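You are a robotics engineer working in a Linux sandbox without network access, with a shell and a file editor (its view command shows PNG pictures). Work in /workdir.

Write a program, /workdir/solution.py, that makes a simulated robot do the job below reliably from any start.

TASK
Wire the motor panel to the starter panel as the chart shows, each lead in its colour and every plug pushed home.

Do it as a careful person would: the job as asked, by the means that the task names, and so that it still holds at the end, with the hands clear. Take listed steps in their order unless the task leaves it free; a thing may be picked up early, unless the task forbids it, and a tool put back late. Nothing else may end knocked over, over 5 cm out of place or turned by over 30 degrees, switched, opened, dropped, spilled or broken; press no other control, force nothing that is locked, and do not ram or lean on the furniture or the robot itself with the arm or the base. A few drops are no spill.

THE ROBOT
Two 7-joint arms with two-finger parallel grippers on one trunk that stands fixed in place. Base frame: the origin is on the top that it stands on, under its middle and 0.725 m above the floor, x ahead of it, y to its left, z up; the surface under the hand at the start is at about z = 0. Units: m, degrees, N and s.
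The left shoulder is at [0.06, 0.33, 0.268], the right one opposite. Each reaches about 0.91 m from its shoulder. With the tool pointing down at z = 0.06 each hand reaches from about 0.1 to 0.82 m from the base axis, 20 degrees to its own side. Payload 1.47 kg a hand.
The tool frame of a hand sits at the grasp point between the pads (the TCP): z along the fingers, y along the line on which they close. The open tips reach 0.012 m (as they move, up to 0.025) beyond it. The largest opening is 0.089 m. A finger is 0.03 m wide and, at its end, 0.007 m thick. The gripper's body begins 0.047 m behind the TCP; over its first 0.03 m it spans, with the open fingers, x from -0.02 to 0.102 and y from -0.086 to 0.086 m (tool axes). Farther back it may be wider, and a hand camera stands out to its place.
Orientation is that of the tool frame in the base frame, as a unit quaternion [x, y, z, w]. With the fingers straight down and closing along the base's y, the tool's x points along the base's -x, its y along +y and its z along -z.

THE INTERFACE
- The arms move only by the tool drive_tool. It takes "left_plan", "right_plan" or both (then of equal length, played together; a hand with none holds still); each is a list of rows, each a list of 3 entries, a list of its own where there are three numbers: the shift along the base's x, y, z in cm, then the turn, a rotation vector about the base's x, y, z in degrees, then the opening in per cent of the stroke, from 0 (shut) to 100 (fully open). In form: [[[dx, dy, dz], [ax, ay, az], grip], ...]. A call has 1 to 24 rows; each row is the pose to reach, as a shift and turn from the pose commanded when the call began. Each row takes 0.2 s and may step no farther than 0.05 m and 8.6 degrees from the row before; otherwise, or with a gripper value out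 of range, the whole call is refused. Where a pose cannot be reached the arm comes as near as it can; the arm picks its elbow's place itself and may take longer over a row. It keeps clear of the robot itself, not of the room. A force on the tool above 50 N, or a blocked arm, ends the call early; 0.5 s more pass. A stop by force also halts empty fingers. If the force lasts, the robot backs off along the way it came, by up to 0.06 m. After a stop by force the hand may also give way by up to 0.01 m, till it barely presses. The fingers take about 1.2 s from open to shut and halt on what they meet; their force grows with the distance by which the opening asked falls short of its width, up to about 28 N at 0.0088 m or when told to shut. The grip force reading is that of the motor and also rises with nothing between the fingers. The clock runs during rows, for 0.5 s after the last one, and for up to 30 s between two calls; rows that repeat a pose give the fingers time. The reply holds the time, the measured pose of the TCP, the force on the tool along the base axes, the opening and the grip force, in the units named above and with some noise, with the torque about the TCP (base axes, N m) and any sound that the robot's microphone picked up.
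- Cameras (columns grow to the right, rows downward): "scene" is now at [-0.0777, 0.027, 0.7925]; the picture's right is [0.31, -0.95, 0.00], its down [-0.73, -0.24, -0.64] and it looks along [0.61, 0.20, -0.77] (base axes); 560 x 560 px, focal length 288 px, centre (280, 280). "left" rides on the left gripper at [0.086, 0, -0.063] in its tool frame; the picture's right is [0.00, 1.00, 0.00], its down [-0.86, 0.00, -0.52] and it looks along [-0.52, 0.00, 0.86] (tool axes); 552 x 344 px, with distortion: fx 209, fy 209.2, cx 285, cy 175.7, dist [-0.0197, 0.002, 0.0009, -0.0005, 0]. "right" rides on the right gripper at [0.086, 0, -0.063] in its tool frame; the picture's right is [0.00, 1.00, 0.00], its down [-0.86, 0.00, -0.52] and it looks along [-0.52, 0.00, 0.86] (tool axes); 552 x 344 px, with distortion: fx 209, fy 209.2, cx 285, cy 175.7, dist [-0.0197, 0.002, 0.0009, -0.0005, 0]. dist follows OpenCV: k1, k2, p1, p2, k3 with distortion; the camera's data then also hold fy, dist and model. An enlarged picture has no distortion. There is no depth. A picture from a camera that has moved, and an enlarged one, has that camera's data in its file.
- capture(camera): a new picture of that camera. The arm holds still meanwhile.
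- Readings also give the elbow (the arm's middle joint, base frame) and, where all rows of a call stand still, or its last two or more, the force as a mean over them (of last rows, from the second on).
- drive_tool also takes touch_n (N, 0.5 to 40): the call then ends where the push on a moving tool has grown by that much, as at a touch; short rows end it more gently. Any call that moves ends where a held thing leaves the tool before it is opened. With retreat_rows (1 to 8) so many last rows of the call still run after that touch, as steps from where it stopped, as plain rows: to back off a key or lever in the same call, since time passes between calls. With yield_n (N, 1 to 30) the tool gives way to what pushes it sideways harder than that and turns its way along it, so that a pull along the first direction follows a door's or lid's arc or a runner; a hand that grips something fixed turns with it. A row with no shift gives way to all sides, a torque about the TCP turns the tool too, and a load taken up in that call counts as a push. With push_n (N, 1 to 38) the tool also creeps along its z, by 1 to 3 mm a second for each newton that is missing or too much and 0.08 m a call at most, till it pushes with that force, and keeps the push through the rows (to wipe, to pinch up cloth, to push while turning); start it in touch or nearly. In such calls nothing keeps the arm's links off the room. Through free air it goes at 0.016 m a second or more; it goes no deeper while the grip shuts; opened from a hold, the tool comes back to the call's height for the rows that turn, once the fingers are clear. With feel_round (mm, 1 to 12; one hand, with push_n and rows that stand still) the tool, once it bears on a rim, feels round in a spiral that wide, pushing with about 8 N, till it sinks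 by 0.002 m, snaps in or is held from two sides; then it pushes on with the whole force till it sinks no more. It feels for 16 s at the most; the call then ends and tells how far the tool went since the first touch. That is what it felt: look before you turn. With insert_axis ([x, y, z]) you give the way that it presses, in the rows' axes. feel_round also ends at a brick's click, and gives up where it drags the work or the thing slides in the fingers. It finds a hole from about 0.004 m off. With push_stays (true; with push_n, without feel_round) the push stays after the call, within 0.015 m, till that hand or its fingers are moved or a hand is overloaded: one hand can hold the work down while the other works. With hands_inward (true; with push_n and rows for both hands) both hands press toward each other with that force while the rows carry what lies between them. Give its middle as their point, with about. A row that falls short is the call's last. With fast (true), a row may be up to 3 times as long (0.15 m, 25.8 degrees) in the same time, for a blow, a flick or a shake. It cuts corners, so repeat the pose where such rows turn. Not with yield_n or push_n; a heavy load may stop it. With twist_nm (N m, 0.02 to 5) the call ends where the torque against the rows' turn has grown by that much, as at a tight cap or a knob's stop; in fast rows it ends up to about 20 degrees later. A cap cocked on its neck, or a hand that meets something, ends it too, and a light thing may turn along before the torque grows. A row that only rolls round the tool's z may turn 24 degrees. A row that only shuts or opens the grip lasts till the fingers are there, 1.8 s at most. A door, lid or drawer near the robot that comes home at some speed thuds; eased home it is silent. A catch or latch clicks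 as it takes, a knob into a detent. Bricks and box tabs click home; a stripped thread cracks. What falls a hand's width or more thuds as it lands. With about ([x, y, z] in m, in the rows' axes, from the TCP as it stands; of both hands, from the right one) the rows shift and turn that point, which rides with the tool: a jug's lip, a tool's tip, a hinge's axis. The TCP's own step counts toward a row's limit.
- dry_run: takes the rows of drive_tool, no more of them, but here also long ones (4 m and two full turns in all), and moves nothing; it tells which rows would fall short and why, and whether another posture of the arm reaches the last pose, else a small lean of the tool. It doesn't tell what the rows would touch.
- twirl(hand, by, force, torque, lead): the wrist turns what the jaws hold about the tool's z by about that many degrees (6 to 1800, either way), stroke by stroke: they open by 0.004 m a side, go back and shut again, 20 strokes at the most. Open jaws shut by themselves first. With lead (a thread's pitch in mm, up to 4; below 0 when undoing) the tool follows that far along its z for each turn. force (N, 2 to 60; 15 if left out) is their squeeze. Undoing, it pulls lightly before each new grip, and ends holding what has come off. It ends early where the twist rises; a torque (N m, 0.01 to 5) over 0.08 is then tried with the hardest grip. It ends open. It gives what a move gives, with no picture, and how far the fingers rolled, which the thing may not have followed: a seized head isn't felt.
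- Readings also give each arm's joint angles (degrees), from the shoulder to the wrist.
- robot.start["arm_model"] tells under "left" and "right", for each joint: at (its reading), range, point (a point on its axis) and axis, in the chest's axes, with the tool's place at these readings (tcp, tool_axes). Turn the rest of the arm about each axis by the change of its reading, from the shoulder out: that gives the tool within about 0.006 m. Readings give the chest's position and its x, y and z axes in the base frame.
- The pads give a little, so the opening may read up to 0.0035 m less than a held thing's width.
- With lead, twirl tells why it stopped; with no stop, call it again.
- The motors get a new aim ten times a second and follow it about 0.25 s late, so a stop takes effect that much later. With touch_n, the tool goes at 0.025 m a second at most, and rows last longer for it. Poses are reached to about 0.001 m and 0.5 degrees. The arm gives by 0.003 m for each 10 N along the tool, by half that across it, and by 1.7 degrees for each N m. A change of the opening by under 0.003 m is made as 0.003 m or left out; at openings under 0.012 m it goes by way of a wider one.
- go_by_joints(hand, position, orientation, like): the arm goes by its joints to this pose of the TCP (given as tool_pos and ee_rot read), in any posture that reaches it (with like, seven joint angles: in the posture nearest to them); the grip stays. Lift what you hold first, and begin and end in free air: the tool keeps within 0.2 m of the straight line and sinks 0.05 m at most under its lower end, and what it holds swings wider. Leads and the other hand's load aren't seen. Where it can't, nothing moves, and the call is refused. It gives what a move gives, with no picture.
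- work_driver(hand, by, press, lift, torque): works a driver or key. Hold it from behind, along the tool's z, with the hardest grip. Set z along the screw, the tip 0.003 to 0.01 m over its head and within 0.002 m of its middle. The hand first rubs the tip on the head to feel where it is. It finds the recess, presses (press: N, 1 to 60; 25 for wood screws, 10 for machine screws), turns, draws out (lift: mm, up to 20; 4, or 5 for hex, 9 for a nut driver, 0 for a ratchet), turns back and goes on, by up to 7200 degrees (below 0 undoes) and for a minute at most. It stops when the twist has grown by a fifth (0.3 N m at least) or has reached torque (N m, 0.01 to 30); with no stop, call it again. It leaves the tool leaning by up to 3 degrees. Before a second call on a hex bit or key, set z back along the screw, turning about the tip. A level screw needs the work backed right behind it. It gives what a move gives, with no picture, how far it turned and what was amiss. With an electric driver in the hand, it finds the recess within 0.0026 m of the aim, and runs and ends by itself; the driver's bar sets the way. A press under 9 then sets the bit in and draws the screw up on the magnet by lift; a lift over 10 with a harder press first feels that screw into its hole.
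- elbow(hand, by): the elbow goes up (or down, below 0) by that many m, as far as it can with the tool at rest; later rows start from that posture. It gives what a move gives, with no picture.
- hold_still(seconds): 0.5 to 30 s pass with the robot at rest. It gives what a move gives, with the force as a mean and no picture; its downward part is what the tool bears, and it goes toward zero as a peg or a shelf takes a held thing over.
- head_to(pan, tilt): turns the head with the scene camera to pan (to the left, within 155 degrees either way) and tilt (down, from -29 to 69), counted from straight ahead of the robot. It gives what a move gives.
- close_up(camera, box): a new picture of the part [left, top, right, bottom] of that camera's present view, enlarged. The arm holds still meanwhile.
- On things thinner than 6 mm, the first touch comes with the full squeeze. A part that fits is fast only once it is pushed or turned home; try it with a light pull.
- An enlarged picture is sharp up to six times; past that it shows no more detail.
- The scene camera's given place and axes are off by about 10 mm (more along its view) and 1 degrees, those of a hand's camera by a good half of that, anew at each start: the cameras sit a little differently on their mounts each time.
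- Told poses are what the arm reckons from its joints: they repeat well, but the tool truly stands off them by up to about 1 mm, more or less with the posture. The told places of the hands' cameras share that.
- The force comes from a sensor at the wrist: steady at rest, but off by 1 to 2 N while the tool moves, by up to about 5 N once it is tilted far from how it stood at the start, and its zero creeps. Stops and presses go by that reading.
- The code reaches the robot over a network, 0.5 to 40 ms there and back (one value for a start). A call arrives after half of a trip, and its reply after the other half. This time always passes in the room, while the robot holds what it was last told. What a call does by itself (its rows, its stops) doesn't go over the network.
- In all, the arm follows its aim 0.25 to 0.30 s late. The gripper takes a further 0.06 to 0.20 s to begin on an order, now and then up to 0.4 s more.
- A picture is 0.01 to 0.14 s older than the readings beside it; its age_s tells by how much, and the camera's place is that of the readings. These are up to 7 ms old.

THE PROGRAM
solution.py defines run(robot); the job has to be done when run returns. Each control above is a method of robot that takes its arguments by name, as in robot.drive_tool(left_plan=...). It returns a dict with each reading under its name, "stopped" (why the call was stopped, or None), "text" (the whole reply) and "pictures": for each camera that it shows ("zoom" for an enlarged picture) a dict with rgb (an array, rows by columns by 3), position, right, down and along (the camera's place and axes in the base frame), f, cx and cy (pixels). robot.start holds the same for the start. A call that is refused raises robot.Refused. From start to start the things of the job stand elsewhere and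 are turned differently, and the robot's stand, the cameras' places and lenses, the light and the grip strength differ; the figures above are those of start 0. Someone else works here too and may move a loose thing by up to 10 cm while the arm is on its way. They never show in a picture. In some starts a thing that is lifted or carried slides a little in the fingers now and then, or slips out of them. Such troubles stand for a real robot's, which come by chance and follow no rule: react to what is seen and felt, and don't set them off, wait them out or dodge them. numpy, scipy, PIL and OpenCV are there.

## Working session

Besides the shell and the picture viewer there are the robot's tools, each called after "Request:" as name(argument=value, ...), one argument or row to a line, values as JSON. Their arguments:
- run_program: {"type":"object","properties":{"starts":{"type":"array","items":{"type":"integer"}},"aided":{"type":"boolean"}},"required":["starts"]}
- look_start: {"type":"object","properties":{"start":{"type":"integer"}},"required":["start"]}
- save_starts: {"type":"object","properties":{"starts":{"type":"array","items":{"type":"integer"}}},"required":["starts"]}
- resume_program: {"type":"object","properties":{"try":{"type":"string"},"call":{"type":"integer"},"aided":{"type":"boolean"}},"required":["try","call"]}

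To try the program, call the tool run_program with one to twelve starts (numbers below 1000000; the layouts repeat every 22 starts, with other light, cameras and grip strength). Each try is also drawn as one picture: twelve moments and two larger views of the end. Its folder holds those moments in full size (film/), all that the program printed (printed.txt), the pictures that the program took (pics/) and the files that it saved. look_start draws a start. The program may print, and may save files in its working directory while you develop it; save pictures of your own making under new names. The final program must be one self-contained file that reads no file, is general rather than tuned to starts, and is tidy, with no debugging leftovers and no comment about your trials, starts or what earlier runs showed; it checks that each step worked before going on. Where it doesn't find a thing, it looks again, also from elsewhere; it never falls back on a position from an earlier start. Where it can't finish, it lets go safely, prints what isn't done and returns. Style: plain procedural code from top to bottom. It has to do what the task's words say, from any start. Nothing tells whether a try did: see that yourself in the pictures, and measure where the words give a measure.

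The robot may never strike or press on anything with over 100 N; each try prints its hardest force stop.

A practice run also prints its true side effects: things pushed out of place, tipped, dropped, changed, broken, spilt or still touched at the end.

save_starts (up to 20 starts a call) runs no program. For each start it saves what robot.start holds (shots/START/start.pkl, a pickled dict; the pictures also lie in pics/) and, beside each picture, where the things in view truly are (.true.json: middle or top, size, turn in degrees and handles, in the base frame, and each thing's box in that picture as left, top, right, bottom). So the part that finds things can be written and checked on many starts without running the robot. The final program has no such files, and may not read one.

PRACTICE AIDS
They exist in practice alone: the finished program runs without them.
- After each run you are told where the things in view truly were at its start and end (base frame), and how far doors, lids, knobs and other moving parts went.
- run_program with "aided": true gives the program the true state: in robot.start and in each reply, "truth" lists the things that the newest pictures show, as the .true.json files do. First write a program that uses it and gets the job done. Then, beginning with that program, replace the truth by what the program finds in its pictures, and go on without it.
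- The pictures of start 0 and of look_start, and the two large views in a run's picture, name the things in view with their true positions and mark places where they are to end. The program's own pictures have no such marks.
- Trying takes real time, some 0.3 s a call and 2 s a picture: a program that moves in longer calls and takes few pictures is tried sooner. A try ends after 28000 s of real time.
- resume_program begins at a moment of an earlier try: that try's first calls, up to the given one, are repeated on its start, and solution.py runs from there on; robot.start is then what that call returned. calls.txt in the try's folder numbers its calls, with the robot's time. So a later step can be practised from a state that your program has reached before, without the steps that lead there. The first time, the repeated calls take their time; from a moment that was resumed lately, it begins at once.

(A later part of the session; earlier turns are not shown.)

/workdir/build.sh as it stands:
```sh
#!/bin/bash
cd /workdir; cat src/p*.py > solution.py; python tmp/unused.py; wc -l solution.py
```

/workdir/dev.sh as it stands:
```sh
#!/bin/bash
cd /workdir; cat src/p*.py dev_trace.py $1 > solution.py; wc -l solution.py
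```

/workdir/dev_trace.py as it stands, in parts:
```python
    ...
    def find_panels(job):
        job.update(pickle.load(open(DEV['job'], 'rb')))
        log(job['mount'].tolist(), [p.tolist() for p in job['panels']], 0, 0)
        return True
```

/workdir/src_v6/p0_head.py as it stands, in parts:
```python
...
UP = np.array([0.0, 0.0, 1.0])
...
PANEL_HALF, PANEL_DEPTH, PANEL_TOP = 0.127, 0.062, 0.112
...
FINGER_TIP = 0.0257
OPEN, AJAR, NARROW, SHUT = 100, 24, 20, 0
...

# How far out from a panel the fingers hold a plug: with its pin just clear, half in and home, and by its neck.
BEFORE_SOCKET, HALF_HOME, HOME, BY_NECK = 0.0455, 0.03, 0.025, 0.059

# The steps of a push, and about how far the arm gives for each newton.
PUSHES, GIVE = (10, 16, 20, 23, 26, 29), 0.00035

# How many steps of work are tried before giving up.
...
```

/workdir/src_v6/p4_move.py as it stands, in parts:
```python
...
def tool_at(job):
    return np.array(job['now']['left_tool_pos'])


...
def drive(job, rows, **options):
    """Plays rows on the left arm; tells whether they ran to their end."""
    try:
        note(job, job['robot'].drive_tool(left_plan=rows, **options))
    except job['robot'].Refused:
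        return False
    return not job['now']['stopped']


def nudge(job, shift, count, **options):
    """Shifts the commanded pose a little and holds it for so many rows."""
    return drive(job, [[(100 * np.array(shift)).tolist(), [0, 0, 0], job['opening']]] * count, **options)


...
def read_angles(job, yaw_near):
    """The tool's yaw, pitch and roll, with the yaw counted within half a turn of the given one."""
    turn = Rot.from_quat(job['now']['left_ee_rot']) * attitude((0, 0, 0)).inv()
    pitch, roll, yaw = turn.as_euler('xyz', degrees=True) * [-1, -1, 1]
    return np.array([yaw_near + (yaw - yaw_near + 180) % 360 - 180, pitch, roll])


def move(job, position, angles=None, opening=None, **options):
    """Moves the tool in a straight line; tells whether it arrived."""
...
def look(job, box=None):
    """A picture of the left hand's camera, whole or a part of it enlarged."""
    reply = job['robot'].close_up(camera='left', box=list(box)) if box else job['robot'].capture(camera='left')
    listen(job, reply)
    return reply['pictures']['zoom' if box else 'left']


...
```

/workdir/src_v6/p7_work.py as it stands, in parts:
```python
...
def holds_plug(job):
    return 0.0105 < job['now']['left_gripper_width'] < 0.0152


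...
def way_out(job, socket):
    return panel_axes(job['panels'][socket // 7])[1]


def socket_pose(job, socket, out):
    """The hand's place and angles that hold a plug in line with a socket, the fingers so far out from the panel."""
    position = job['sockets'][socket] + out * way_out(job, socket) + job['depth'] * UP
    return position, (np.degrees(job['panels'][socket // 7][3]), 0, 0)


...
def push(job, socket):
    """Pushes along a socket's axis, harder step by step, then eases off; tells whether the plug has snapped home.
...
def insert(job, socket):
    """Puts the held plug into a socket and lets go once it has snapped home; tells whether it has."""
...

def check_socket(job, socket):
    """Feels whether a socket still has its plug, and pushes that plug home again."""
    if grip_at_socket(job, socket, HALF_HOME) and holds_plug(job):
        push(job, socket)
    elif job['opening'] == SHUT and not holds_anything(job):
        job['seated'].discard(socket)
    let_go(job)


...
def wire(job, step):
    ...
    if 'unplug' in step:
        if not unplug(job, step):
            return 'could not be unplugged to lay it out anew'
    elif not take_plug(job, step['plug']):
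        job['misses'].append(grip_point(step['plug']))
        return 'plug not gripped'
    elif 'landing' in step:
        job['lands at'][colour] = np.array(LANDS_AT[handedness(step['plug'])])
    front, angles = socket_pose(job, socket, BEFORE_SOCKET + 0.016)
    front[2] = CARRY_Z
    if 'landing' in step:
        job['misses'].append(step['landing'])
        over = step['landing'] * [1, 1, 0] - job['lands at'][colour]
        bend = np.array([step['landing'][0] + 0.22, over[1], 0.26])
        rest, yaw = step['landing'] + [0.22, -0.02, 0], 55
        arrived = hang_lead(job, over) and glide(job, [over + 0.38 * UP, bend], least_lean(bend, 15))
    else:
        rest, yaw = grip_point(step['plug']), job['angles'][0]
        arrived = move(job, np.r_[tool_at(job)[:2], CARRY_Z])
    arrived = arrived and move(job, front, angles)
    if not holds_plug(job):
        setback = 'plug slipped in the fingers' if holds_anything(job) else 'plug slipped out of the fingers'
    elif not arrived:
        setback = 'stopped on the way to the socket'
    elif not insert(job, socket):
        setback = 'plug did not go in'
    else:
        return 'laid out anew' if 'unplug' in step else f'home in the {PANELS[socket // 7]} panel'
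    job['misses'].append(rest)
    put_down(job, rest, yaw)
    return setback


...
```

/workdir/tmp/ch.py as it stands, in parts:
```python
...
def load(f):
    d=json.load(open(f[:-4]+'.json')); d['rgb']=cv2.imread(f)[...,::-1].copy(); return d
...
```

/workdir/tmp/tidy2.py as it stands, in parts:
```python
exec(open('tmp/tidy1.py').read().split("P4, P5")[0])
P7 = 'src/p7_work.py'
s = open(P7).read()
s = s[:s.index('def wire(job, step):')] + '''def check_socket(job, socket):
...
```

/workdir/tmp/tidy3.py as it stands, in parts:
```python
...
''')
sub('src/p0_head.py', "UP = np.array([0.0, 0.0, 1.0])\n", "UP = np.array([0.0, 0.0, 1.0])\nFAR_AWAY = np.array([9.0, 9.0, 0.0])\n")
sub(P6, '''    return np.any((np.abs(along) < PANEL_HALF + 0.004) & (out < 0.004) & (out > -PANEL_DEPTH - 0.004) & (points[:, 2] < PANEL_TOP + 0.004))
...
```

View /workdir/tmp/a.png

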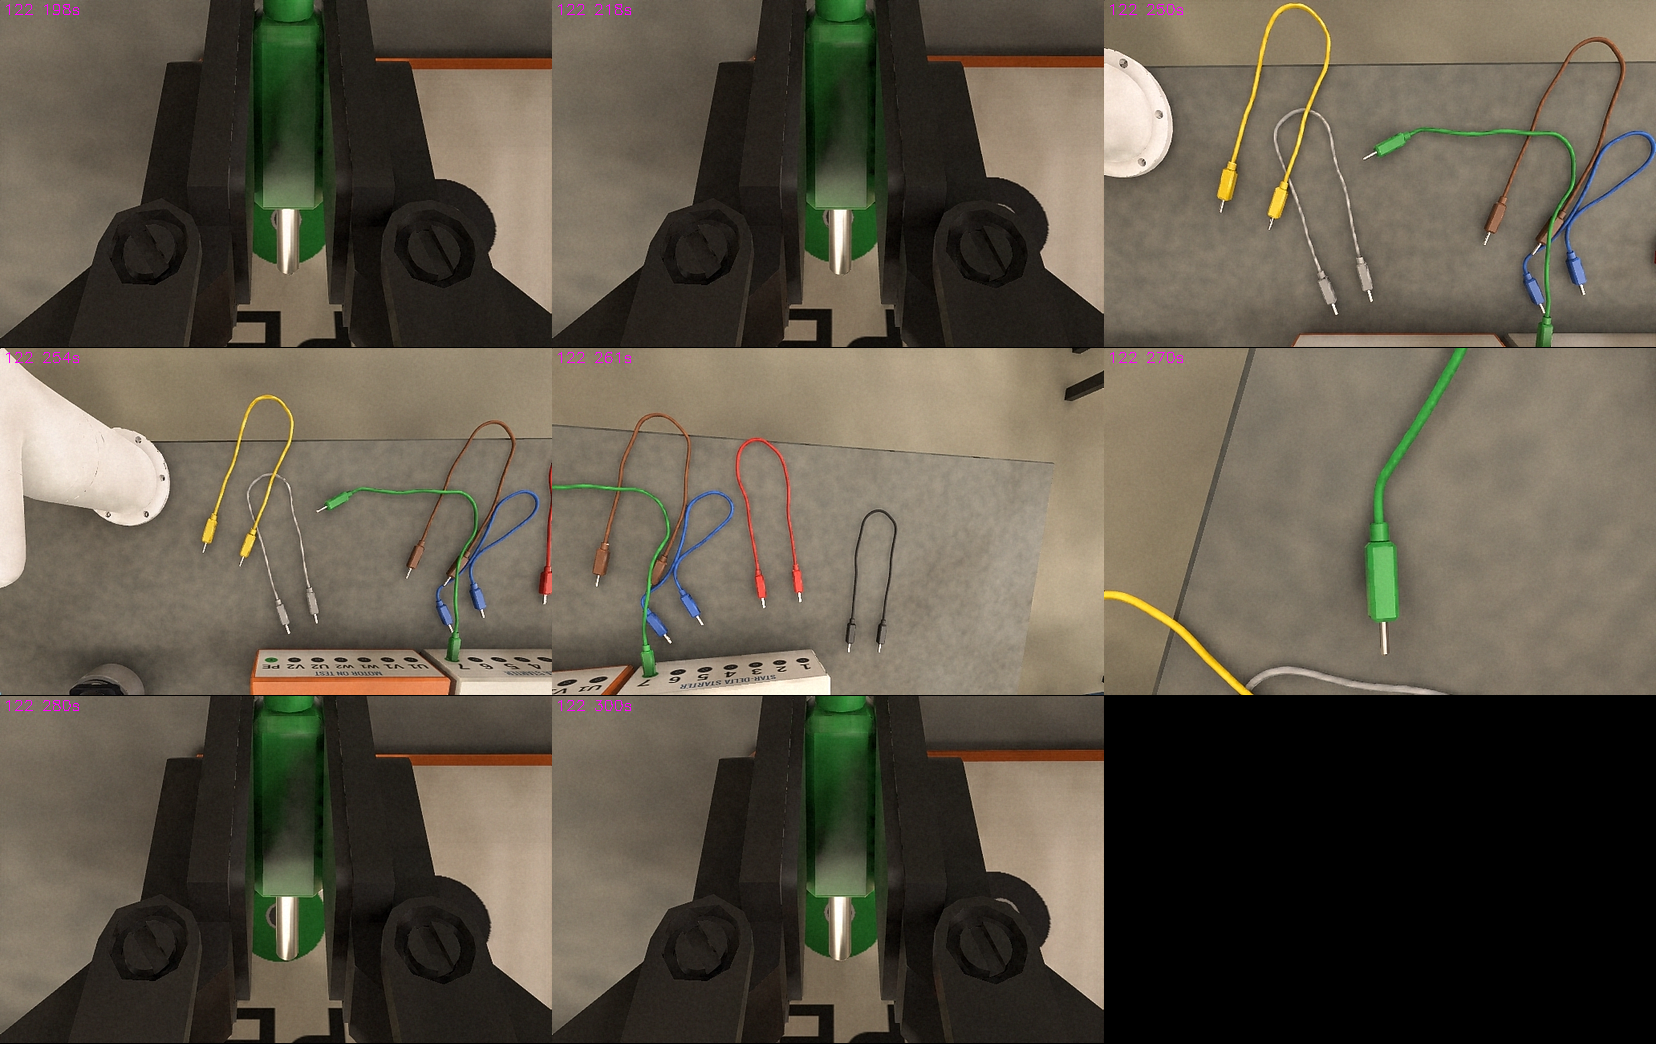

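```bash
cd /workdir && cat > exp_hook.py <<'EOF'


def show(job, what):
    r = job['now']
    print(what, r['clock'], r['left_tool_pos'], read_angles(job, 0).round(1), r['left_contact_force'], r['left_torque'], r['left_gripper_width'], str(r['stopped'])[:60], r.get('heard'))
    look(job, (205, 215, 365, 315))


def run(robot):
    job = {'robot': robot, 'now': robot.start, 'sounds': set(), 'misses': []}
    find_panels(job)
    job.update(opening=SHUT, depth=0.0213, angles=np.zeros(3))
    socket = 0
    out = way_out(job, socket)
    before, angles = socket_pose(job, socket, BEFORE_SOCKET)
    print(before, job['sockets'][0])
    move(job, before - 0.026 * UP, angles, touch_n=8); show(job, 'low')
    nudge(job, (0, 0, 0), 6, push_n=8, insert_axis=(-out).tolist()); show(job, 'touch')
    for k in range(7):
        drive(job, [[[0, 0, 0.1 * n], [0, 0, 0], SHUT] for n in range(1, 5)], push_n=8, insert_axis=(-out).tolist()); show(job, 'up %d' % k)
    print(push(job, socket)); show(job, 'pushed')
EOF
./dev.sh exp_hook.py
```

```text
1324 solution.py
```

Request:
resume_program(
  try="027_start122",
  call=63,
)

```text
start 122: the program ran to its end; ended at 152 s after 26 calls; force stops 0; side effects: none; picture: runs/034_start122/film.png
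truly, at the start (base frame, m): brown test lead middle [0.533, 0.325, 0.003]; brown plug middle [0.531, 0.202, 0.006], turned 166.0 degrees; brown plug middle [0.476, 0.216, 0.006], turned 166.0 degrees; black test lead middle [0.863, 0.21, 0.003]; black plug middle [0.878, 0.088, 0.006], turned 174.0 degrees; black plug middle [0.823, 0.094, 0.006], turned 174.0 degrees; grey test lead middle [0.274, 0.258, 0.003]; grey plug middle [0.33, 0.148, 0.006], turned -166.0 degrees; grey plug middle [0.275, 0.135, 0.006], turned -166.0 degrees; red test lead middle [0.696, 0.299, 0.003]; red plug middle [0.737, 0.183, 0.006], turned -174.0 degrees; red plug middle [0.681, 0.177, 0.006], turned -174.0 degrees; yellow test lead middle [0.247, 0.357, 0.003]; yellow plug middle [0.23, 0.237, 0.007], turned 157.0 degrees; yellow plug middle [0.175, 0.255, 0.006], turned 159.0 degrees; blue test lead middle [0.567, 0.248, 0.003]
truly, at the end (base frame, m): brown test lead middle [0.533, 0.325, 0.003]; brown plug middle [0.531, 0.202, 0.006], turned 166.0 degrees; brown plug middle [0.476, 0.216, 0.006], turned 166.0 degrees; black test lead middle [0.863, 0.21, 0.003]; black plug middle [0.878, 0.088, 0.006], turned 174.0 degrees; grey test lead middle [0.274, 0.259, 0.003]; grey plug middle [0.335, 0.148, 0.006], turned -165.0 degrees; grey plug middle [0.276, 0.138, 0.006], turned -163.0 degrees; red test lead middle [0.696, 0.299, 0.003]; red plug middle [0.737, 0.183, 0.006], turned -174.0 degrees; red plug middle [0.681, 0.177, 0.006], turned -174.0 degrees; yellow test lead middle [0.247, 0.357, 0.003]; yellow plug middle [0.229, 0.238, 0.007], turned 158.0 degrees; yellow plug middle [0.175, 0.255, 0.006], turned 159.0 degrees; blue test lead middle [0.567, 0.248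, 0.003]; blue plug middle [0.582, 0.16, 0.006], turned -146.0 degrees
[0.2666 0.1202 0.0717] [0.2666 0.0747 0.0504]
low 131.0 [0.2669, 0.1205, 0.0572] [0.4 0.1 0.1] [0.0, 0.2, 1.0] [0.03, -0.02, 0.0] 0.0125 stopped in row 1 (left hand): the force on the tool changed  None
touch 132.7 [0.2664, 0.1112, 0.0561] [ 0.3 -0.3 -0.2] [1.2, 10.5, 3.0] [0.1, -0.02, 0.04] 0.0125 None None
up 0 134.1 [0.2656, 0.1115, 0.0577] [ 0.2 -0.6 -0.2] [0.7, 6.5, -3.3] [0.28, -0.04, 0.01] 0.0125 None None
up 1 135.4 [0.2661, 0.1085, 0.0619] [ 0.2 -0.5  0. ] [1.6, 2.4, -6.1] [0.24, 0.01, 0.04] 0.0125 None None
up 2 136.7 [0.2657, 0.1084, 0.063] [ 0.5 -1.  -0.2] [4.8, 7.7, -10.7] [0.46, -0.06, 0.15] 0.0125 None None
up 3 138.1 [0.2656, 0.109, 0.0674] [ 0.4 -1.  -0.3] [3.5, 8.9, -9.0] [0.46, -0.05, 0.11] 0.0125 None None
up 4 139.4 [0.2656, 0.1091, 0.0719] [ 0.3 -1.  -0.2] [2.3, 7.7, -8.1] [0.43, -0.04, 0.08] 0.0125 None None
up 5 140.8 [0.2654, 0.1088, 0.0758] [ 0.2 -1.1 -0.2] [1.3, 7.3, -8.7] [0.49, -0.04, 0.05] 0.0129 None None
up 6 142.1 [0.2687, 0.1019, 0.0843] [ 0.  -0.   0.2] [0.0, 0.0, 0.0] [-0.01, -0.01, 0.0] 0.0 stopped in row 4 (left hand): the held thing left the tool;  None
False
pushed 152.2 [0.269, 0.0931, 0.0858] [-0.2  0.2  0.5] [0.1, -0.1, 0.1] [0.0, 0.02, 0.0] 0.0 None None
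```

```bash
cd /workdir/tmp && python vt.py 034_start122 4 0.75 130-160
```

```text
count 25 10
```

View /workdir/tmp/a.png

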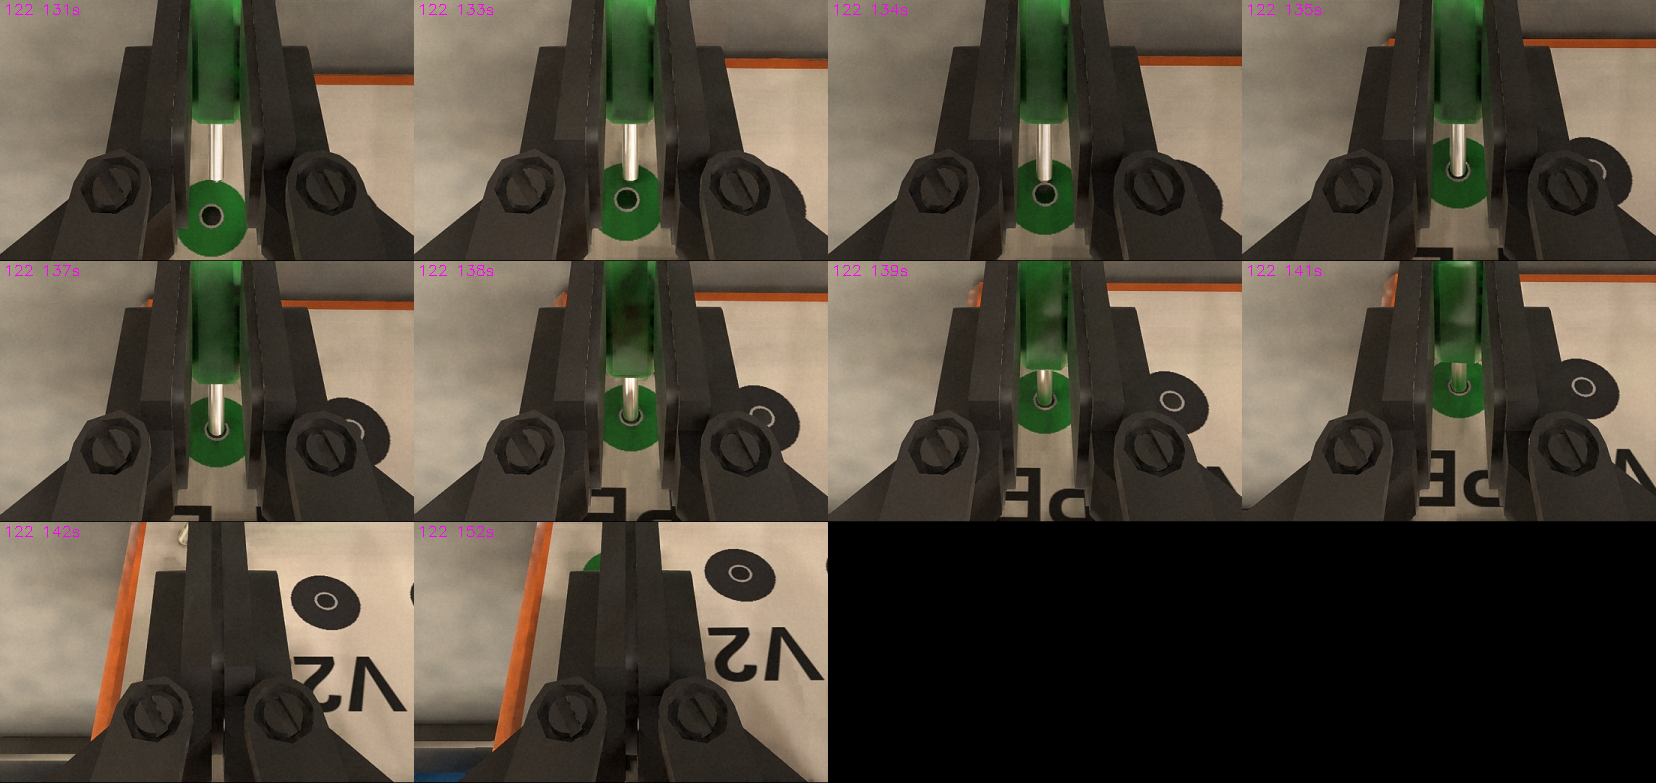

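```bash
cd /workdir && cp solution_v6.py solution.py; cat runs/031_start122/printed.txt; tail -25 runs/031_start122/solution.py; cat runs/029_start122/printed.txt; tail -22 runs/029_start122/solution.py; for s in 123 125 128 130; do echo == $s; cat runs/027_start$s/printed.txt | tr '\n' ';'; echo; done
```

```text
start 129.4 [0.2666, 0.1195, 0.0714] [-0.2 -0.3 -0.2] [0.2, -0.1, 0.4] [0.03, 0.02, 0.0] 0.0125 None
over 132.2 [0.2668, 0.0592, 0.1676] [-0.1  0.1  0.2] [0.1, 0.0, 0.0] [-0.01, -0.02, -0.01] 0.0125 None
4 135.2 [0.2672, 0.0596, 0.1615] [-0.1 -0.1  0.2] [-0.7, 0.9, 5.0] [0.13, 0.01, 0.01] 0.0125 None
8 138.2 [0.2677, 0.0584, 0.16] [-0.1 -0.   0.3] [-1.2, 0.4, 7.9] [0.1, 0.04, 0.02] 0.0125 None
12 141.1 [0.2686, 0.057, 0.156] [-0.2  0.3  0.5] [-0.9, -2.1, 11.6] [0.09, 0.05, 0.02] 0.0125 None
16 144.0 [0.2689, 0.0558, 0.1515] [-0.2  0.2  0.7] [0.2, -1.3, 15.7] [0.15, 0.01, -0.01] 0.0125 None
20 147.0 [0.269, 0.0557, 0.1503] [-0.2  0.4  0.7] [-0.5, -1.0, 19.9] [0.15, 0.02, 0.0] 0.0125 None
ease 147.9 [0.2687, 0.0561, 0.1504] [-0.2  0.4  0.6] [2.3, -2.9, 8.4] [-0.03, -0.06, -0.02] 0.0125 None
ease 148.9 [0.2685, 0.0568, 0.1506] [-0.2  0.2  0.4] [0.0, -2.3, 5.6] [-0.02, -0.05, -0.02] 0.0125 None
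ease 149.8 [0.2683, 0.0572, 0.1506] [-0.2  0.1  0.2] [0.3, -0.6, 2.9] [0.02, -0.04, -0.01] 0.0125 None
depth 0.03240000000000001
front 152.3 [0.2658, 0.136, 0.1616] [-0.  -0.2  0.1] [0.7, 0.2, 0.3] [-0.03, 0.07, -0.01] 0.0125 None
False
def show(job, what):
    r = job['now']
    print(what, r['clock'], r['left_tool_pos'], read_angles(job, 0).round(1), r['left_contact_force'], r['left_torque'], r['left_gripper_width'], str(r['stopped'])[:60])
    look(job, (205, 215, 365, 315))


def run(robot):
    job = {'robot': robot, 'now': robot.start, 'sounds': set(), 'misses': []}
    find_panels(job)
    job.update(opening=SHUT, depth=0.0213, angles=np.zeros(3))
    show(job, 'start')
    position, angles = socket_pose(job, 0, -0.016)
    position[2] = PANEL_TOP + FINGER_TIP + 0.03
    move(job, np.r_[tool_at(job)[:2] + [0, 0.012], position[2]])
    move(job, position, angles); show(job, 'over')
    for force in (4, 8, 12, 16, 20):
        nudge(job, (0, 0, 0), 12, push_n=force); show(job, force)
    for _ in range(3):
        if np.linalg.norm(force_on_tool(job)) > 3:
            nudge(job, 0.8 * GIVE * force_on_tool(job), 2); show(job, 'ease')
    job['depth'] = tool_at(job)[2] - PANEL_TOP - PLUG_Z
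    print('depth', job['depth'])
    move(job, tool_at(job) + 0.012 * UP)
    move(job, np.r_[socket_pose(job, 0, BEFORE_SOCKET + 0.016)[0][:2], tool_at(job)[2]]); show(job, 'front')
    print(insert(job, 0))
down [0.4045, 0.3195, 0.0275] [0.1, -0.3, 0.0] [0.04, 0.01, -0.01] 0.0215 0.0 None
shut [0.4045, 0.3195, 0.0275] [0.0, -0.3, 0.2] [0.02, -0.01, 0.0] 0.0125 28.2 None
lift [0.404, 0.3196, 0.0353] [-0.1, -0.2, 0.1] [0.01, -0.01, 0.0] 0.0125 27.9 None
lift [0.4045, 0.3196, 0.0594] [0.1, 0.0, 0.0] [-0.02, 0.03, -0.01] 0.0125 27.5 None
lift [0.4045, 0.32, 0.1004] [0.1, -0.2, 0.0] [0.01, 0.02, 0.0] 0.0125 0.6 None
lift [0.4046, 0.319, 0.1452] [0.2, -0.3, 0.0] [0.03, 0.04, 0.02] 0.0125 27.7 None
carry [0.3595, 0.2591, 0.1445] [-0.1, -0.2, -0.3] [0.02, -0.01, 0.02] 0.0125 27.6 None
carry [0.3134, 0.1986, 0.145] [0.1, -0.2, 0.0] [0.01, -0.01, 0.0] 0.0125 28.3 None
carry [0.2662, 0.1359, 0.145] [-0.1, -0.3, -0.2] [0.02, -0.03, -0.01] 0.0129 27.8 None
above [0.2672, 0.1261, 0.0922] [0.1, 0.2, 0.0] [-0.03, 0.01, -0.01] 0.0125 27.6 None
before [0.2658, 0.1205, 0.0705] [-0.3, -0.2, -0.3] [0.01, -0.05, 0.0] 0.0125 27.5 None
    print(f"Not wired: {', '.join(open_leads(job))}." if open_leads(job) else 'All seven leads are wired.')


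def show(job, what):
    r = job['now']
    print(what, r['left_tool_pos'], r['left_contact_force'], r['left_torque'], r['left_gripper_width'], r['left_gripper_force'], r['stopped'])
    look(job, (205, 215, 365, 315))


def run(robot):
    job = {'robot': robot, 'now': robot.start, 'opening': AJAR, 'sounds': set()}
    job['angles'] = read_angles(job, -90)
    show(job, 'down')
    set_opening(job, SHUT); show(job, 'shut')
    p = tool_at(job)
    for z in (0.035, 0.06, 0.1, CARRY_Z):
        move(job, np.r_[p[:2], z]); show(job, 'lift')
    q, a = np.array([0.2666, 0.1362, CARRY_Z]), job['angles'].copy()
    for s in (0.33, 0.66, 1):
        move(job, np.r_[p[:2], CARRY_Z] * (1 - s) + q * s, a * (1 - s)); show(job, 'carry')
    move(job, np.array([0.2666, 0.126, 0.0914])); show(job, 'above')
    move(job, np.array([0.2666, 0.120, 0.0714])); show(job, 'before')
== 123
green: plug did not go in;brown: home in the starter panel;brown: plug did not go in;brown: home in the motor panel;grey: home in the starter panel;grey: home in the motor panel;yellow: home in the starter panel;yellow: home in the motor panel;green: home in the starter panel;green: home in the motor panel;blue: dragged clear;blue: home in the starter panel;blue: home in the motor panel;red: dragged clear;red: home in the starter panel;red: home in the motor panel;black: dragged clear;black: home in the starter panel;black: home in the motor panel;All seven leads are wired.;
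== 125
brown: home in the starter panel;brown: home in the motor panel;yellow: home in the starter panel;yellow: home in the motor panel;green: dragged clear;green: home in the starter panel;green: home in the motor panel;grey: dragged clear;grey: home in the starter panel;grey: plug did not go in;grey: home in the motor panel;red: dragged clear;red: home in the starter panel;red: home in the motor panel;blue: dragged clear;blue: home in the starter panel;blue: home in the motor panel;black: dragged clear;black: home in the starter panel;black: home in the motor panel;All seven leads are wired.;
== 128
brown: plug did not go in;grey: home in the starter panel;grey: home in the motor panel;yellow: home in the starter panel;yellow: home in the motor panel;green: dragged clear;green: home in the starter panel;green: home in the motor panel;red: plug slipped out of the fingers;red: home in the starter panel;red: home in the motor panel;blue: dragged clear;blue: home in the starter panel;blue: home in the motor panel;black: dragged clear;black: home in the starter panel;black: laid out anew;black: home in the motor panel;brown: plug did not go in;brown: home in the starter panel;brown: home in the motor panel;All seven leads are wired.;
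== 130
green: home in the starter panel;green: home in the motor panel;yellow: home in the starter panel;yellow: home in the motor panel;blue: home in the starter panel;blue: home in the motor panel;brown: dragged clear;brown: home in the starter panel;brown: home in the motor panel;black: home in the starter panel;black: home in the motor panel;red: dragged clear;red: plug did not go in;red: home in the starter panel;red: laid out anew;red: laid out anew;red: laid out anew;red: laid out anew;grey: dragged clear;grey: home in the starter panel;grey: home in the motor panel;red: home in the motor panel;All seven leads are wired.;
```

```bash
cd /workdir && cat > exp_press.py <<'EOF'


def show(job, what):
    r = job['now']
    print(what, r['clock'], r['left_tool_pos'], read_angles(job, 0).round(1), r['left_contact_force'], r['left_torque'], r['left_gripper_width'], r['left_gripper_force'], str(r['stopped'])[:60], r.get('heard'))
    look(job, (185, 180, 385, 306))


def run(robot):
    job = {'robot': robot, 'now': robot.start, 'sounds': set(), 'misses': [], 'seated': set()}
    find_panels(job)
    job.update(opening=SHUT, depth=0.0213, angles=np.zeros(3))
    show(job, 'start')
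    position, angles = socket_pose(job, 0, -0.034)
    position[2] = PANEL_TOP + FINGER_TIP + 0.036
    move(job, np.r_[tool_at(job)[:2] + [0, 0.012], position[2]])
    move(job, position, angles); show(job, 'over')
    for force in (8, 16, 22, 28, 34, 38):
        nudge(job, (0, 0, 0), 12, push_n=force); show(job, force)
    move(job, tool_at(job) + 0.015 * UP); show(job, 'up')
    move(job, np.r_[socket_pose(job, 0, BEFORE_SOCKET + 0.016)[0][:2], tool_at(job)[2]]); show(job, 'front')
    move(job, *socket_pose(job, 0, BEFORE_SOCKET)); show(job, 'before')
    print(insert(job, 0))
EOF
./dev.sh exp_press.py; grep -h "w 0.01[23][0-9]* g [0-9]\.\|w 0.01[23][0-9]* g 1[0-5]\." runs/*/log.txt | wc -l;  grep -h "w 0.01[23][0-9]* g " runs/*/log.txt | wc -l; grep "w 0.01[23][0-9]* g [0-9]\.\|w 0.01[23][0-9]* g 1[0-5]\." runs/*/log.txt | cut -c1-150 | tail -30
```

```text
1326 solution.py
0
86
```

Request:
resume_program(
  try="027_start122",
  call=63,
)

```text
start 122: the program ran to its end; ended at 171 s after 35 calls; force stops 0; side effects: none; picture: runs/035_start122/film.png
truly, at the start (base frame, m): brown test lead middle [0.533, 0.325, 0.003]; brown plug middle [0.531, 0.202, 0.006], turned 166.0 degrees; brown plug middle [0.476, 0.216, 0.006], turned 166.0 degrees; black test lead middle [0.863, 0.21, 0.003]; black plug middle [0.878, 0.088, 0.006], turned 174.0 degrees; black plug middle [0.823, 0.094, 0.006], turned 174.0 degrees; grey test lead middle [0.274, 0.258, 0.003]; grey plug middle [0.33, 0.148, 0.006], turned -166.0 degrees; grey plug middle [0.275, 0.135, 0.006], turned -166.0 degrees; red test lead middle [0.696, 0.299, 0.003]; red plug middle [0.737, 0.183, 0.006], turned -174.0 degrees; red plug middle [0.681, 0.177,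 0.006], turned -174.0 degrees; yellow test lead middle [0.247, 0.357, 0.003]; yellow plug middle [0.23, 0.237, 0.007], turned 157.0 degrees; yellow plug middle [0.175, 0.255, 0.006], turned 159.0 degrees; blue test lead middle [0.567, 0.248, 0.003]
truly, at the end (base frame, m): brown test lead middle [0.533, 0.325, 0.003]; brown plug middle [0.531, 0.202, 0.006], turned 166.0 degrees; brown plug middle [0.476, 0.216, 0.006], turned 166.0 degrees; black test lead middle [0.863, 0.21, 0.003]; black plug middle [0.878, 0.088, 0.006], turned 174.0 degrees; grey test lead middle [0.274, 0.258, 0.003]; grey plug middle [0.33, 0.148, 0.006], turned -166.0 degrees; grey plug middle [0.275, 0.135, 0.006], turned -166.0 degrees; red test lead middle [0.696, 0.299, 0.003]; red plug middle [0.737, 0.183, 0.006], turned -174.0 degrees; red plug middle [0.681, 0.177, 0.006], turned -174.0 degrees; yellow test lead middle [0.247, 0.357, 0.003]; yellow plug middle [0.23, 0.237, 0.007], turned 157.0 degrees; yellow plug middle [0.175, 0.255, 0.006], turned 159.0 degrees; blue test lead middle [0.567, 0.248, 0.003]; blue plug middle [0.582, 0.16, 0.006], turned -146.0 degrees
start 129.4 [0.2666, 0.1195, 0.0714] [-0.2 -0.3 -0.2] [0.2, -0.1, 0.4] [0.03, 0.02, 0.0] 0.0125 28.0 None None
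over 132.4 [0.2675, 0.0412, 0.1733] [-0.1  0.1  0.2] [0.2, 0.0, 0.3] [0.01, 0.03, 0.01] 0.0125 28.3 None None
8 135.4 [0.2677, 0.0402, 0.161] [-0.1  0.2  0.4] [-0.3, -0.9, 7.4] [0.06, 0.04, 0.01] 0.0125 28.0 None None
16 138.3 [0.2687, 0.0369, 0.1528] [-0.2  0.5  0.6] [-1.1, -4.1, 14.6] [0.06, 0.04, 0.02] 0.0125 27.9 None None
22 141.3 [0.2693, 0.0362, 0.15] [-0.2  0.5  0.8] [-1.8, -0.7, 21.8] [0.19, 0.07, 0.02] 0.0125 28.1 None None
28 144.2 [0.2704, 0.0351, 0.1466] [-0.2  0.6  0.9] [-2.3, -3.4, 25.5] [0.13, 0.08, 0.02] 0.0125 27.6 None None
34 147.2 [0.2711, 0.0345, 0.1437] [-0.2  1.   0.8] [-5.0, 1.4, 34.5] [0.03, 0.16, -0.04] 0.0125 27.6 None None
38 150.1 [0.2716, 0.0344, 0.1435] [-0.2  1.1  1. ] [-3.7, 1.9, 37.7] [-0.01, 0.13, -0.03] 0.0125 27.7 None None
up 151.0 [0.2693, 0.0384, 0.1441] [-0.2 -0.2 -0.2] [1.0, -4.3, 7.9] [-0.26, -0.11, 0.01] 0.0125 27.7 None None
front 152.9 [0.2645, 0.1376, 0.1393] [-0.2 -1.2 -0.7] [0.2, 0.1, -0.1] [-0.03, 0.03, 0.0] 0.0125 28.0 None None
before 153.9 [0.2668, 0.1205, 0.0718] [ 0.2  0.2 -0.1] [0.1, -0.1, -0.2] [-0.01, -0.03, 0.0] 0.0125 28.3 None None
True
```

View /workdir/runs/035_start122/film.png

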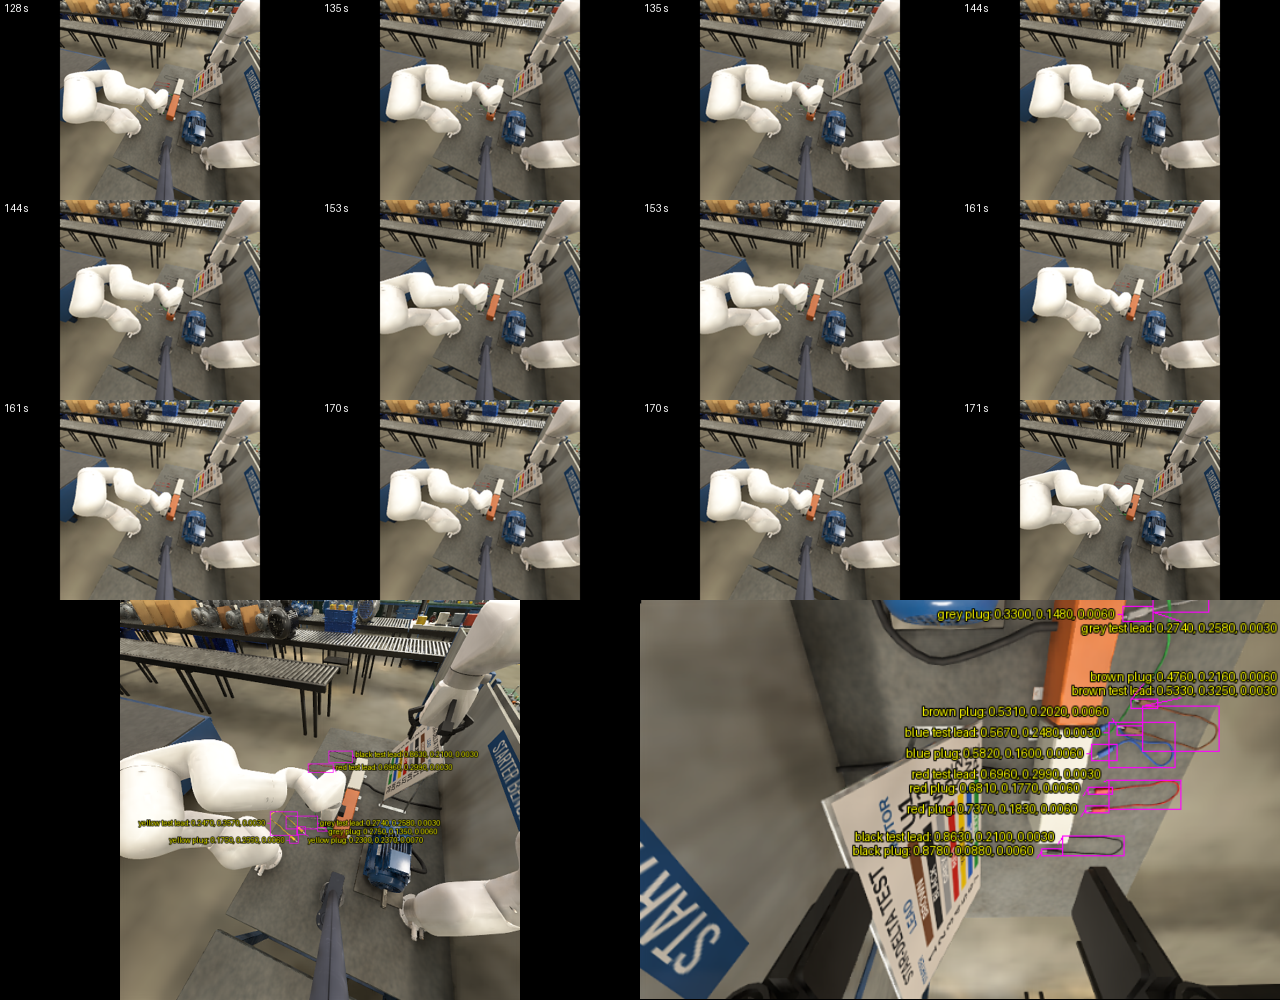

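```bash
cd /workdir && cp solution_v6.py solution.py; diff -r src src_v6 && echo same; python - <<'EOF'
import json,glob
for f in sorted(glob.glob('/workdir/shots/*/pics/000_scene.true.json'))[:40:6]:
    d=json.load(open(f)); d=d if isinstance(d,list) else d.get('things',d)
    print(f)
    for t in d:
        if 'lead' not in t['name'] and 'plug' not in t['name']: print('  ',{k:v for k,v in t.items() if k not in('box','handles')})
EOF
```

```text
same
/workdir/shots/0/pics/000_scene.true.json
/workdir/shots/14/pics/000_scene.true.json
/workdir/shots/2/pics/000_scene.true.json
/workdir/shots/4/pics/000_scene.true.json
```

```bash
cd /workdir && python - <<'EOF'
import re
p='src/p7_work.py'; s=open(p).read()
old='''def check_socket(job, socket):'''
new='''def reseat(job, socket):
    """Presses a plug that may have tilted in the fingers flat on its panel's top, at the end where its cord is slack.

    Tells whether it is back before its socket, still held."""
    top, angles = socket_pose(job, 6 + socket // 7, -PANEL_DEPTH / 2)
    front = socket_pose(job, socket, WAY_IN)[0]
    top[2], front[2] = PANEL_TOP + FINGER_TIP, PANEL_TOP + FINGER_TIP + 0.05
    if not (holds_plug(job) and move(job, front, angles) and move(job, top + 0.05 * UP)):
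        return False
    print('A plug missed its socket; pressing it straight in the fingers.')
    move(job, top, touch_n=6)
    for force in PRESSES:
        if holds_plug(job):
            nudge(job, (0, 0, 0), 12, push_n=force)
    nudge(job, 0.045 * UP, 2)
    return move(job, front) and holds_plug(job)


def check_socket(job, socket):'''
assert s.count(old)==1; s=s.replace(old,new)
old="    elif not insert(job, socket):\n"
assert s.count(old)==1; s=s.replace(old,"    elif not (insert(job, socket) or (reseat(job, socket) and insert(job, socket))):\n")
old="socket_pose(job, socket, BEFORE_SOCKET + 0.016)"
assert s.count(old)==1; s=s.replace(old,"socket_pose(job, socket, WAY_IN)")
open(p,'w').write(s)
p='src/p0_head.py'; s=open(p).read()
old='''# How far out from a panel the fingers hold a plug: with its pin just clear, half in and home, and by its neck.
BEFORE_SOCKET, HALF_HOME, HOME, BY_NECK = 0.0455, 0.03, 0.025, 0.059

# The steps of a push, and about how far the arm gives for each newton.
PUSHES, GIVE = (10, 16, 20, 23, 26, 29), 0.00035
'''
new='''# How far out from a panel the fingers hold a plug: on its way in, with its pin just clear, half in and home, and by
# its neck.
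WAY_IN, BEFORE_SOCKET, HALF_HOME, HOME, BY_NECK = 0.0615, 0.0455, 0.03, 0.025, 0.059

# The steps of a push into a socket and of a press that straightens a plug in the fingers, and about how far the arm
# gives for each newton.
PUSHES, PRESSES, GIVE = (10, 16, 20, 23, 26, 29), (16, 24, 30, 36), 0.00035
'''
assert s.count(old)==1; open(p,'w').write(s.replace(old,new))
EOF
./build.sh; diff solution.py solution_v6.py
```

```text
unused top ['run']
1256 solution.py
51,57c51,55
< # How far out from a panel the fingers hold a plug: on its way in, with its pin just clear, half in and home, and by
< # its neck.
< WAY_IN, BEFORE_SOCKET, HALF_HOME, HOME, BY_NECK = 0.0615, 0.0455, 0.03, 0.025, 0.059
< 
< # The steps of a push into a socket and of a press that straightens a plug in the fingers, and about how far the arm
< # gives for each newton.
< PUSHES, PRESSES, GIVE = (10, 16, 20, 23, 26, 29), (16, 24, 30, 36), 0.00035
---
> # How far out from a panel the fingers hold a plug: with its pin just clear, half in and home, and by its neck.
> BEFORE_SOCKET, HALF_HOME, HOME, BY_NECK = 0.0455, 0.03, 0.025, 0.059
> 
> # The steps of a push, and about how far the arm gives for each newton.
> PUSHES, GIVE = (10, 16, 20, 23, 26, 29), 0.00035
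1160,1177d1157
< def reseat(job, socket):
<     """Presses a plug that may have tilted in the fingers flat on its panel's top, at the end where its cord is slack.
< 
<     Tells whether it is back before its socket, still held."""
<     top, angles = socket_pose(job, 6 + socket // 7, -PANEL_DEPTH / 2)
<     front = socket_pose(job, socket, WAY_IN)[0]
<     top[2], front[2] = PANEL_TOP + FINGER_TIP, PANEL_TOP + FINGER_TIP + 0.05
<     if not (holds_plug(job) and move(job, front, angles) and move(job, top + 0.05 * UP)):
<         return False
<     print('A plug missed its socket; pressing it straight in the fingers.')
<     move(job, top, touch_n=6)
<     for force in PRESSES:
<         if holds_plug(job):
<             nudge(job, (0, 0, 0), 12, push_n=force)
<     nudge(job, 0.045 * UP, 2)
<     return move(job, front) and holds_plug(job)
< 
< 
1212c1192
<     front, angles = socket_pose(job, socket, WAY_IN)
---
>     front, angles = socket_pose(job, socket, BEFORE_SOCKET + 0.016)
1228c1208
<     elif not (insert(job, socket) or (reseat(job, socket) and insert(job, socket))):
---
>     elif not insert(job, socket):
```

Request:
run_program(
  starts=[122],
)

```text
start 122: the program ran to its end; ended at 2250 s after 987 calls; force stops 0; side effects: sd green a on the floor; sd green b on the floor; picture: runs/036_start122/film.png
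truly, at the start (base frame, m): brown test lead middle [0.533, 0.325, 0.003]; brown plug middle [0.531, 0.202, 0.006], turned 166.0 degrees; brown plug middle [0.476, 0.216, 0.006], turned 166.0 degrees; black test lead middle [0.863, 0.21, 0.003]; black plug middle [0.878, 0.088, 0.006], turned 174.0 degrees; black plug middle [0.823, 0.094, 0.006], turned 174.0 degrees; grey test lead middle [0.274, 0.258, 0.003]; grey plug middle [0.33, 0.148, 0.006], turned -166.0 degrees; grey plug middle [0.275, 0.135, 0.006], turned -166.0 degrees; red test lead middle [0.696, 0.299, 0.003]; red plug middle [0.737, 0.183, 0.006], turned -174.0 degrees; red plug middle [0.681, 0.177, 0.006], turned -174.0 degrees; yellow test lead middle [0.247, 0.357, 0.003]; yellow plug middle [0.23, 0.237, 0.007], turned 157.0 degrees; yellow plug middle [0.175, 0.255, 0.006], turned 159.0 degrees; blue test lead middle [0.567, 0.248, 0.003]
truly, at the end (base frame, m): brown test lead middle [0.602, 0.18, 0.026]; brown plug middle [0.47, 0.088, 0.05], turned 0.0 degrees; black test lead middle [0.569, 0.182, 0.029]; black plug middle [0.7, 0.088, 0.05], turned -180.0 degrees; black plug middle [0.436, 0.088, 0.05], turned 179.0 degrees; grey test lead middle [0.534, 0.178, 0.021]; grey plug middle [0.402, 0.088, 0.05], turned 0.0 degrees; grey plug middle [0.666, 0.088, 0.05], turned -180.0 degrees; red test lead middle [0.484, 0.169, 0.025]; red plug middle [0.632, 0.088, 0.05], turned -179.0 degrees; red plug middle [0.334, 0.088, 0.05], turned 179.0 degrees; yellow test lead middle [0.45, 0.17, 0.033]; yellow plug middle [0.3, 0.088, 0.05], turned 177.0 degrees; yellow plug middle [0.598, 0.088, 0.05], turned -180.0 degrees; blue test lead middle [0.487, 0.186, 0.025]; blue plug middle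 [0.564, 0.088, 0.05], turned -180.0 degrees
green: plug did not go in
green: home in the starter panel
green: laid out anew
green: laid out anew
green: laid out anew
green: laid out anew
red: home in the starter panel
red: home in the motor panel
grey: home in the starter panel
grey: home in the motor panel
brown: dragged clear
brown: plug did not go in
brown: home in the starter panel
A plug missed its socket; pressing it straight in the fingers.
brown: plug did not go in
brown: laid out anew
brown: home in the motor panel
blue: dragged clear
A plug missed its socket; pressing it straight in the fingers.
blue: home in the starter panel
blue: home in the motor panel
yellow: dragged clear
yellow: home in the starter panel
yellow: home in the motor panel
black: dragged clear
black: home in the starter panel
black: home in the motor panel
green: plug not gripped
green: plug slipped out of the fingers
green: dragged clear
Not wired: green.
```

View /workdir/runs/036_start122/film.png

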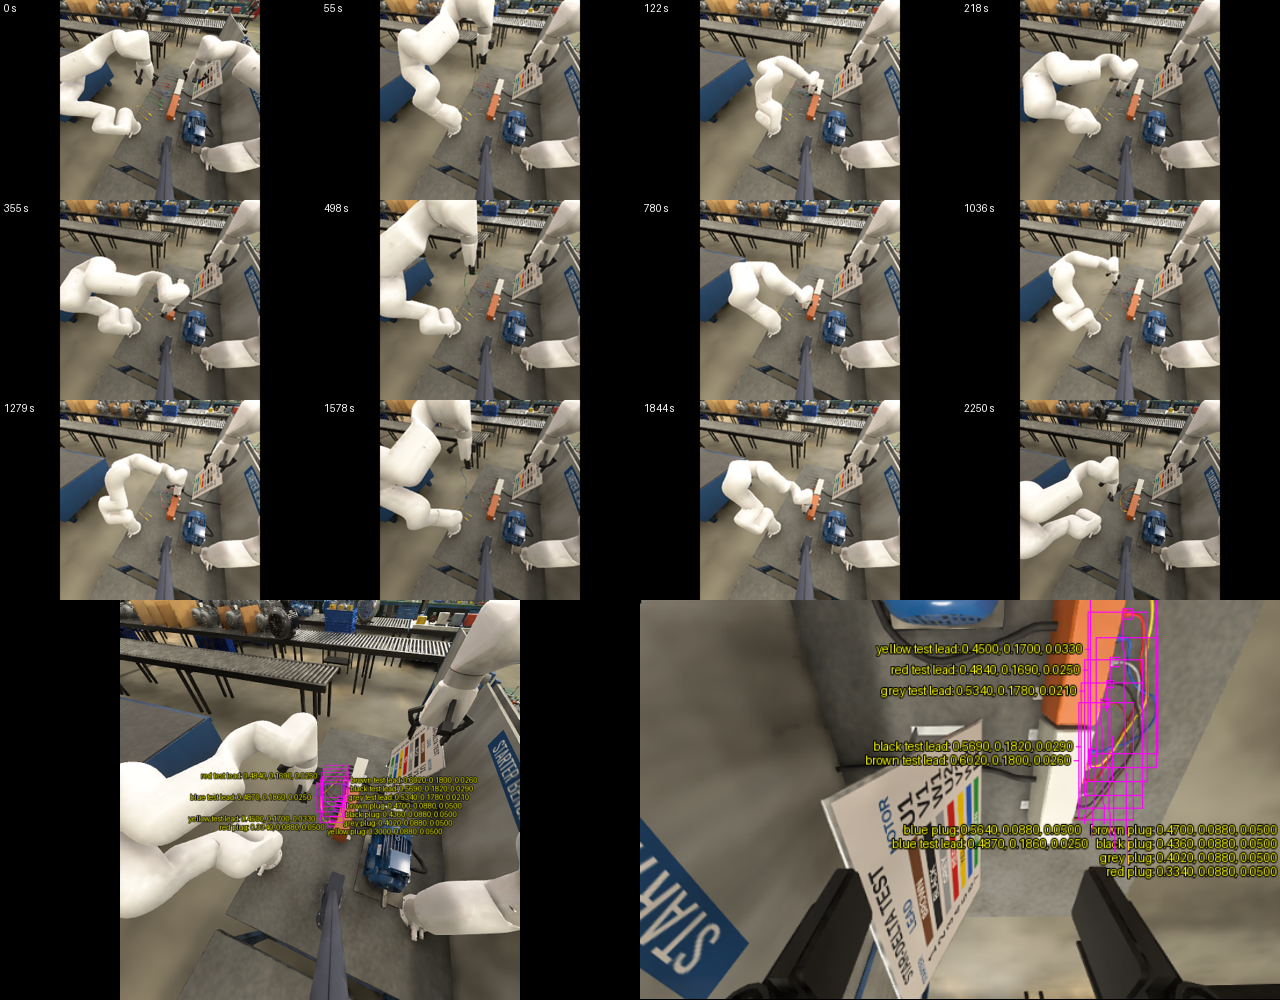

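```bash
cd /workdir/tmp && sed -n 20,110p ../runs/036_start122/calls.txt | tr '\n' ';' | sed 's/drive_tool/d/g'; python vt.py 036_start122 4 0.72 28-620
```

```text
20 23.6 s close_up;21 27.0 s d;22 27.0 s close_up;23 33.4 s d;24 33.4 s close_up;25 41.9 s d;26 42.0 s close_up;27 43.5 s d;28 44.4 s d;29 45.9 s d;30 47.2 s d;31 48.2 s d;32 50.0 s d;33 55.4 s d;34 60.7 s d;35 77.2 s hold_still;36 82.5 s d;37 84.1 s d;38 85.2 s d;39 86.5 s d;40 99.5 s d;41 100.4 s d;42 101.4 s d;43 115.0 s d;44 115.7 s d;45 117.2 s d;46 118.8 s d;47 120.3 s d;48 121.8 s d;49 123.3 s d;50 124.8 s d;51 125.8 s d;52 126.7 s d;53 127.6 s d;54 128.6 s d;55 129.7 s d;56 131.3 s d;57 132.5 s d;58 133.6 s d;59 135.3 s d;60 136.6 s d;61 137.9 s d;62 139.5 s d;63 140.4 s d;64 141.1 s d;65 142.7 s d;66 143.4 s d;67 145.3 s d;68 145.3 s close_up;69 150.8 s d;70 150.8 s close_up;71 160.1 s d;72 160.1 s close_up;73 161.3 s d;74 162.2 s d;75 163.7 s d;76 165.0 s d;77 165.9 s d;78 167.5 s d;79 172.8 s d;80 178.1 s d;81 194.6 s hold_still;82 200.0 s d;83 201.4 s d;84 202.3 s d;85 203.7 s d;86 207.1 s d;87 207.8 s d;88 209.4 s d;89 210.9 s d;90 211.8 s d;91 212.8 s d;92 213.9 s d;93 215.4 s d;94 216.3 s d;95 218.1 s d;96 218.1 s close_up;97 222.6 s d;98 222.6 s close_up;99 229.7 s d;100 229.7 s close_up;101 236.1 s d;102 236.1 s close_up;103 243.4 s d;104 243.4 s close_up;105 250.4 s d;106 250.4 s close_up;107 260.9 s d;108 261.6 s d;109 262.7 s d;110 264.3 s d;
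```

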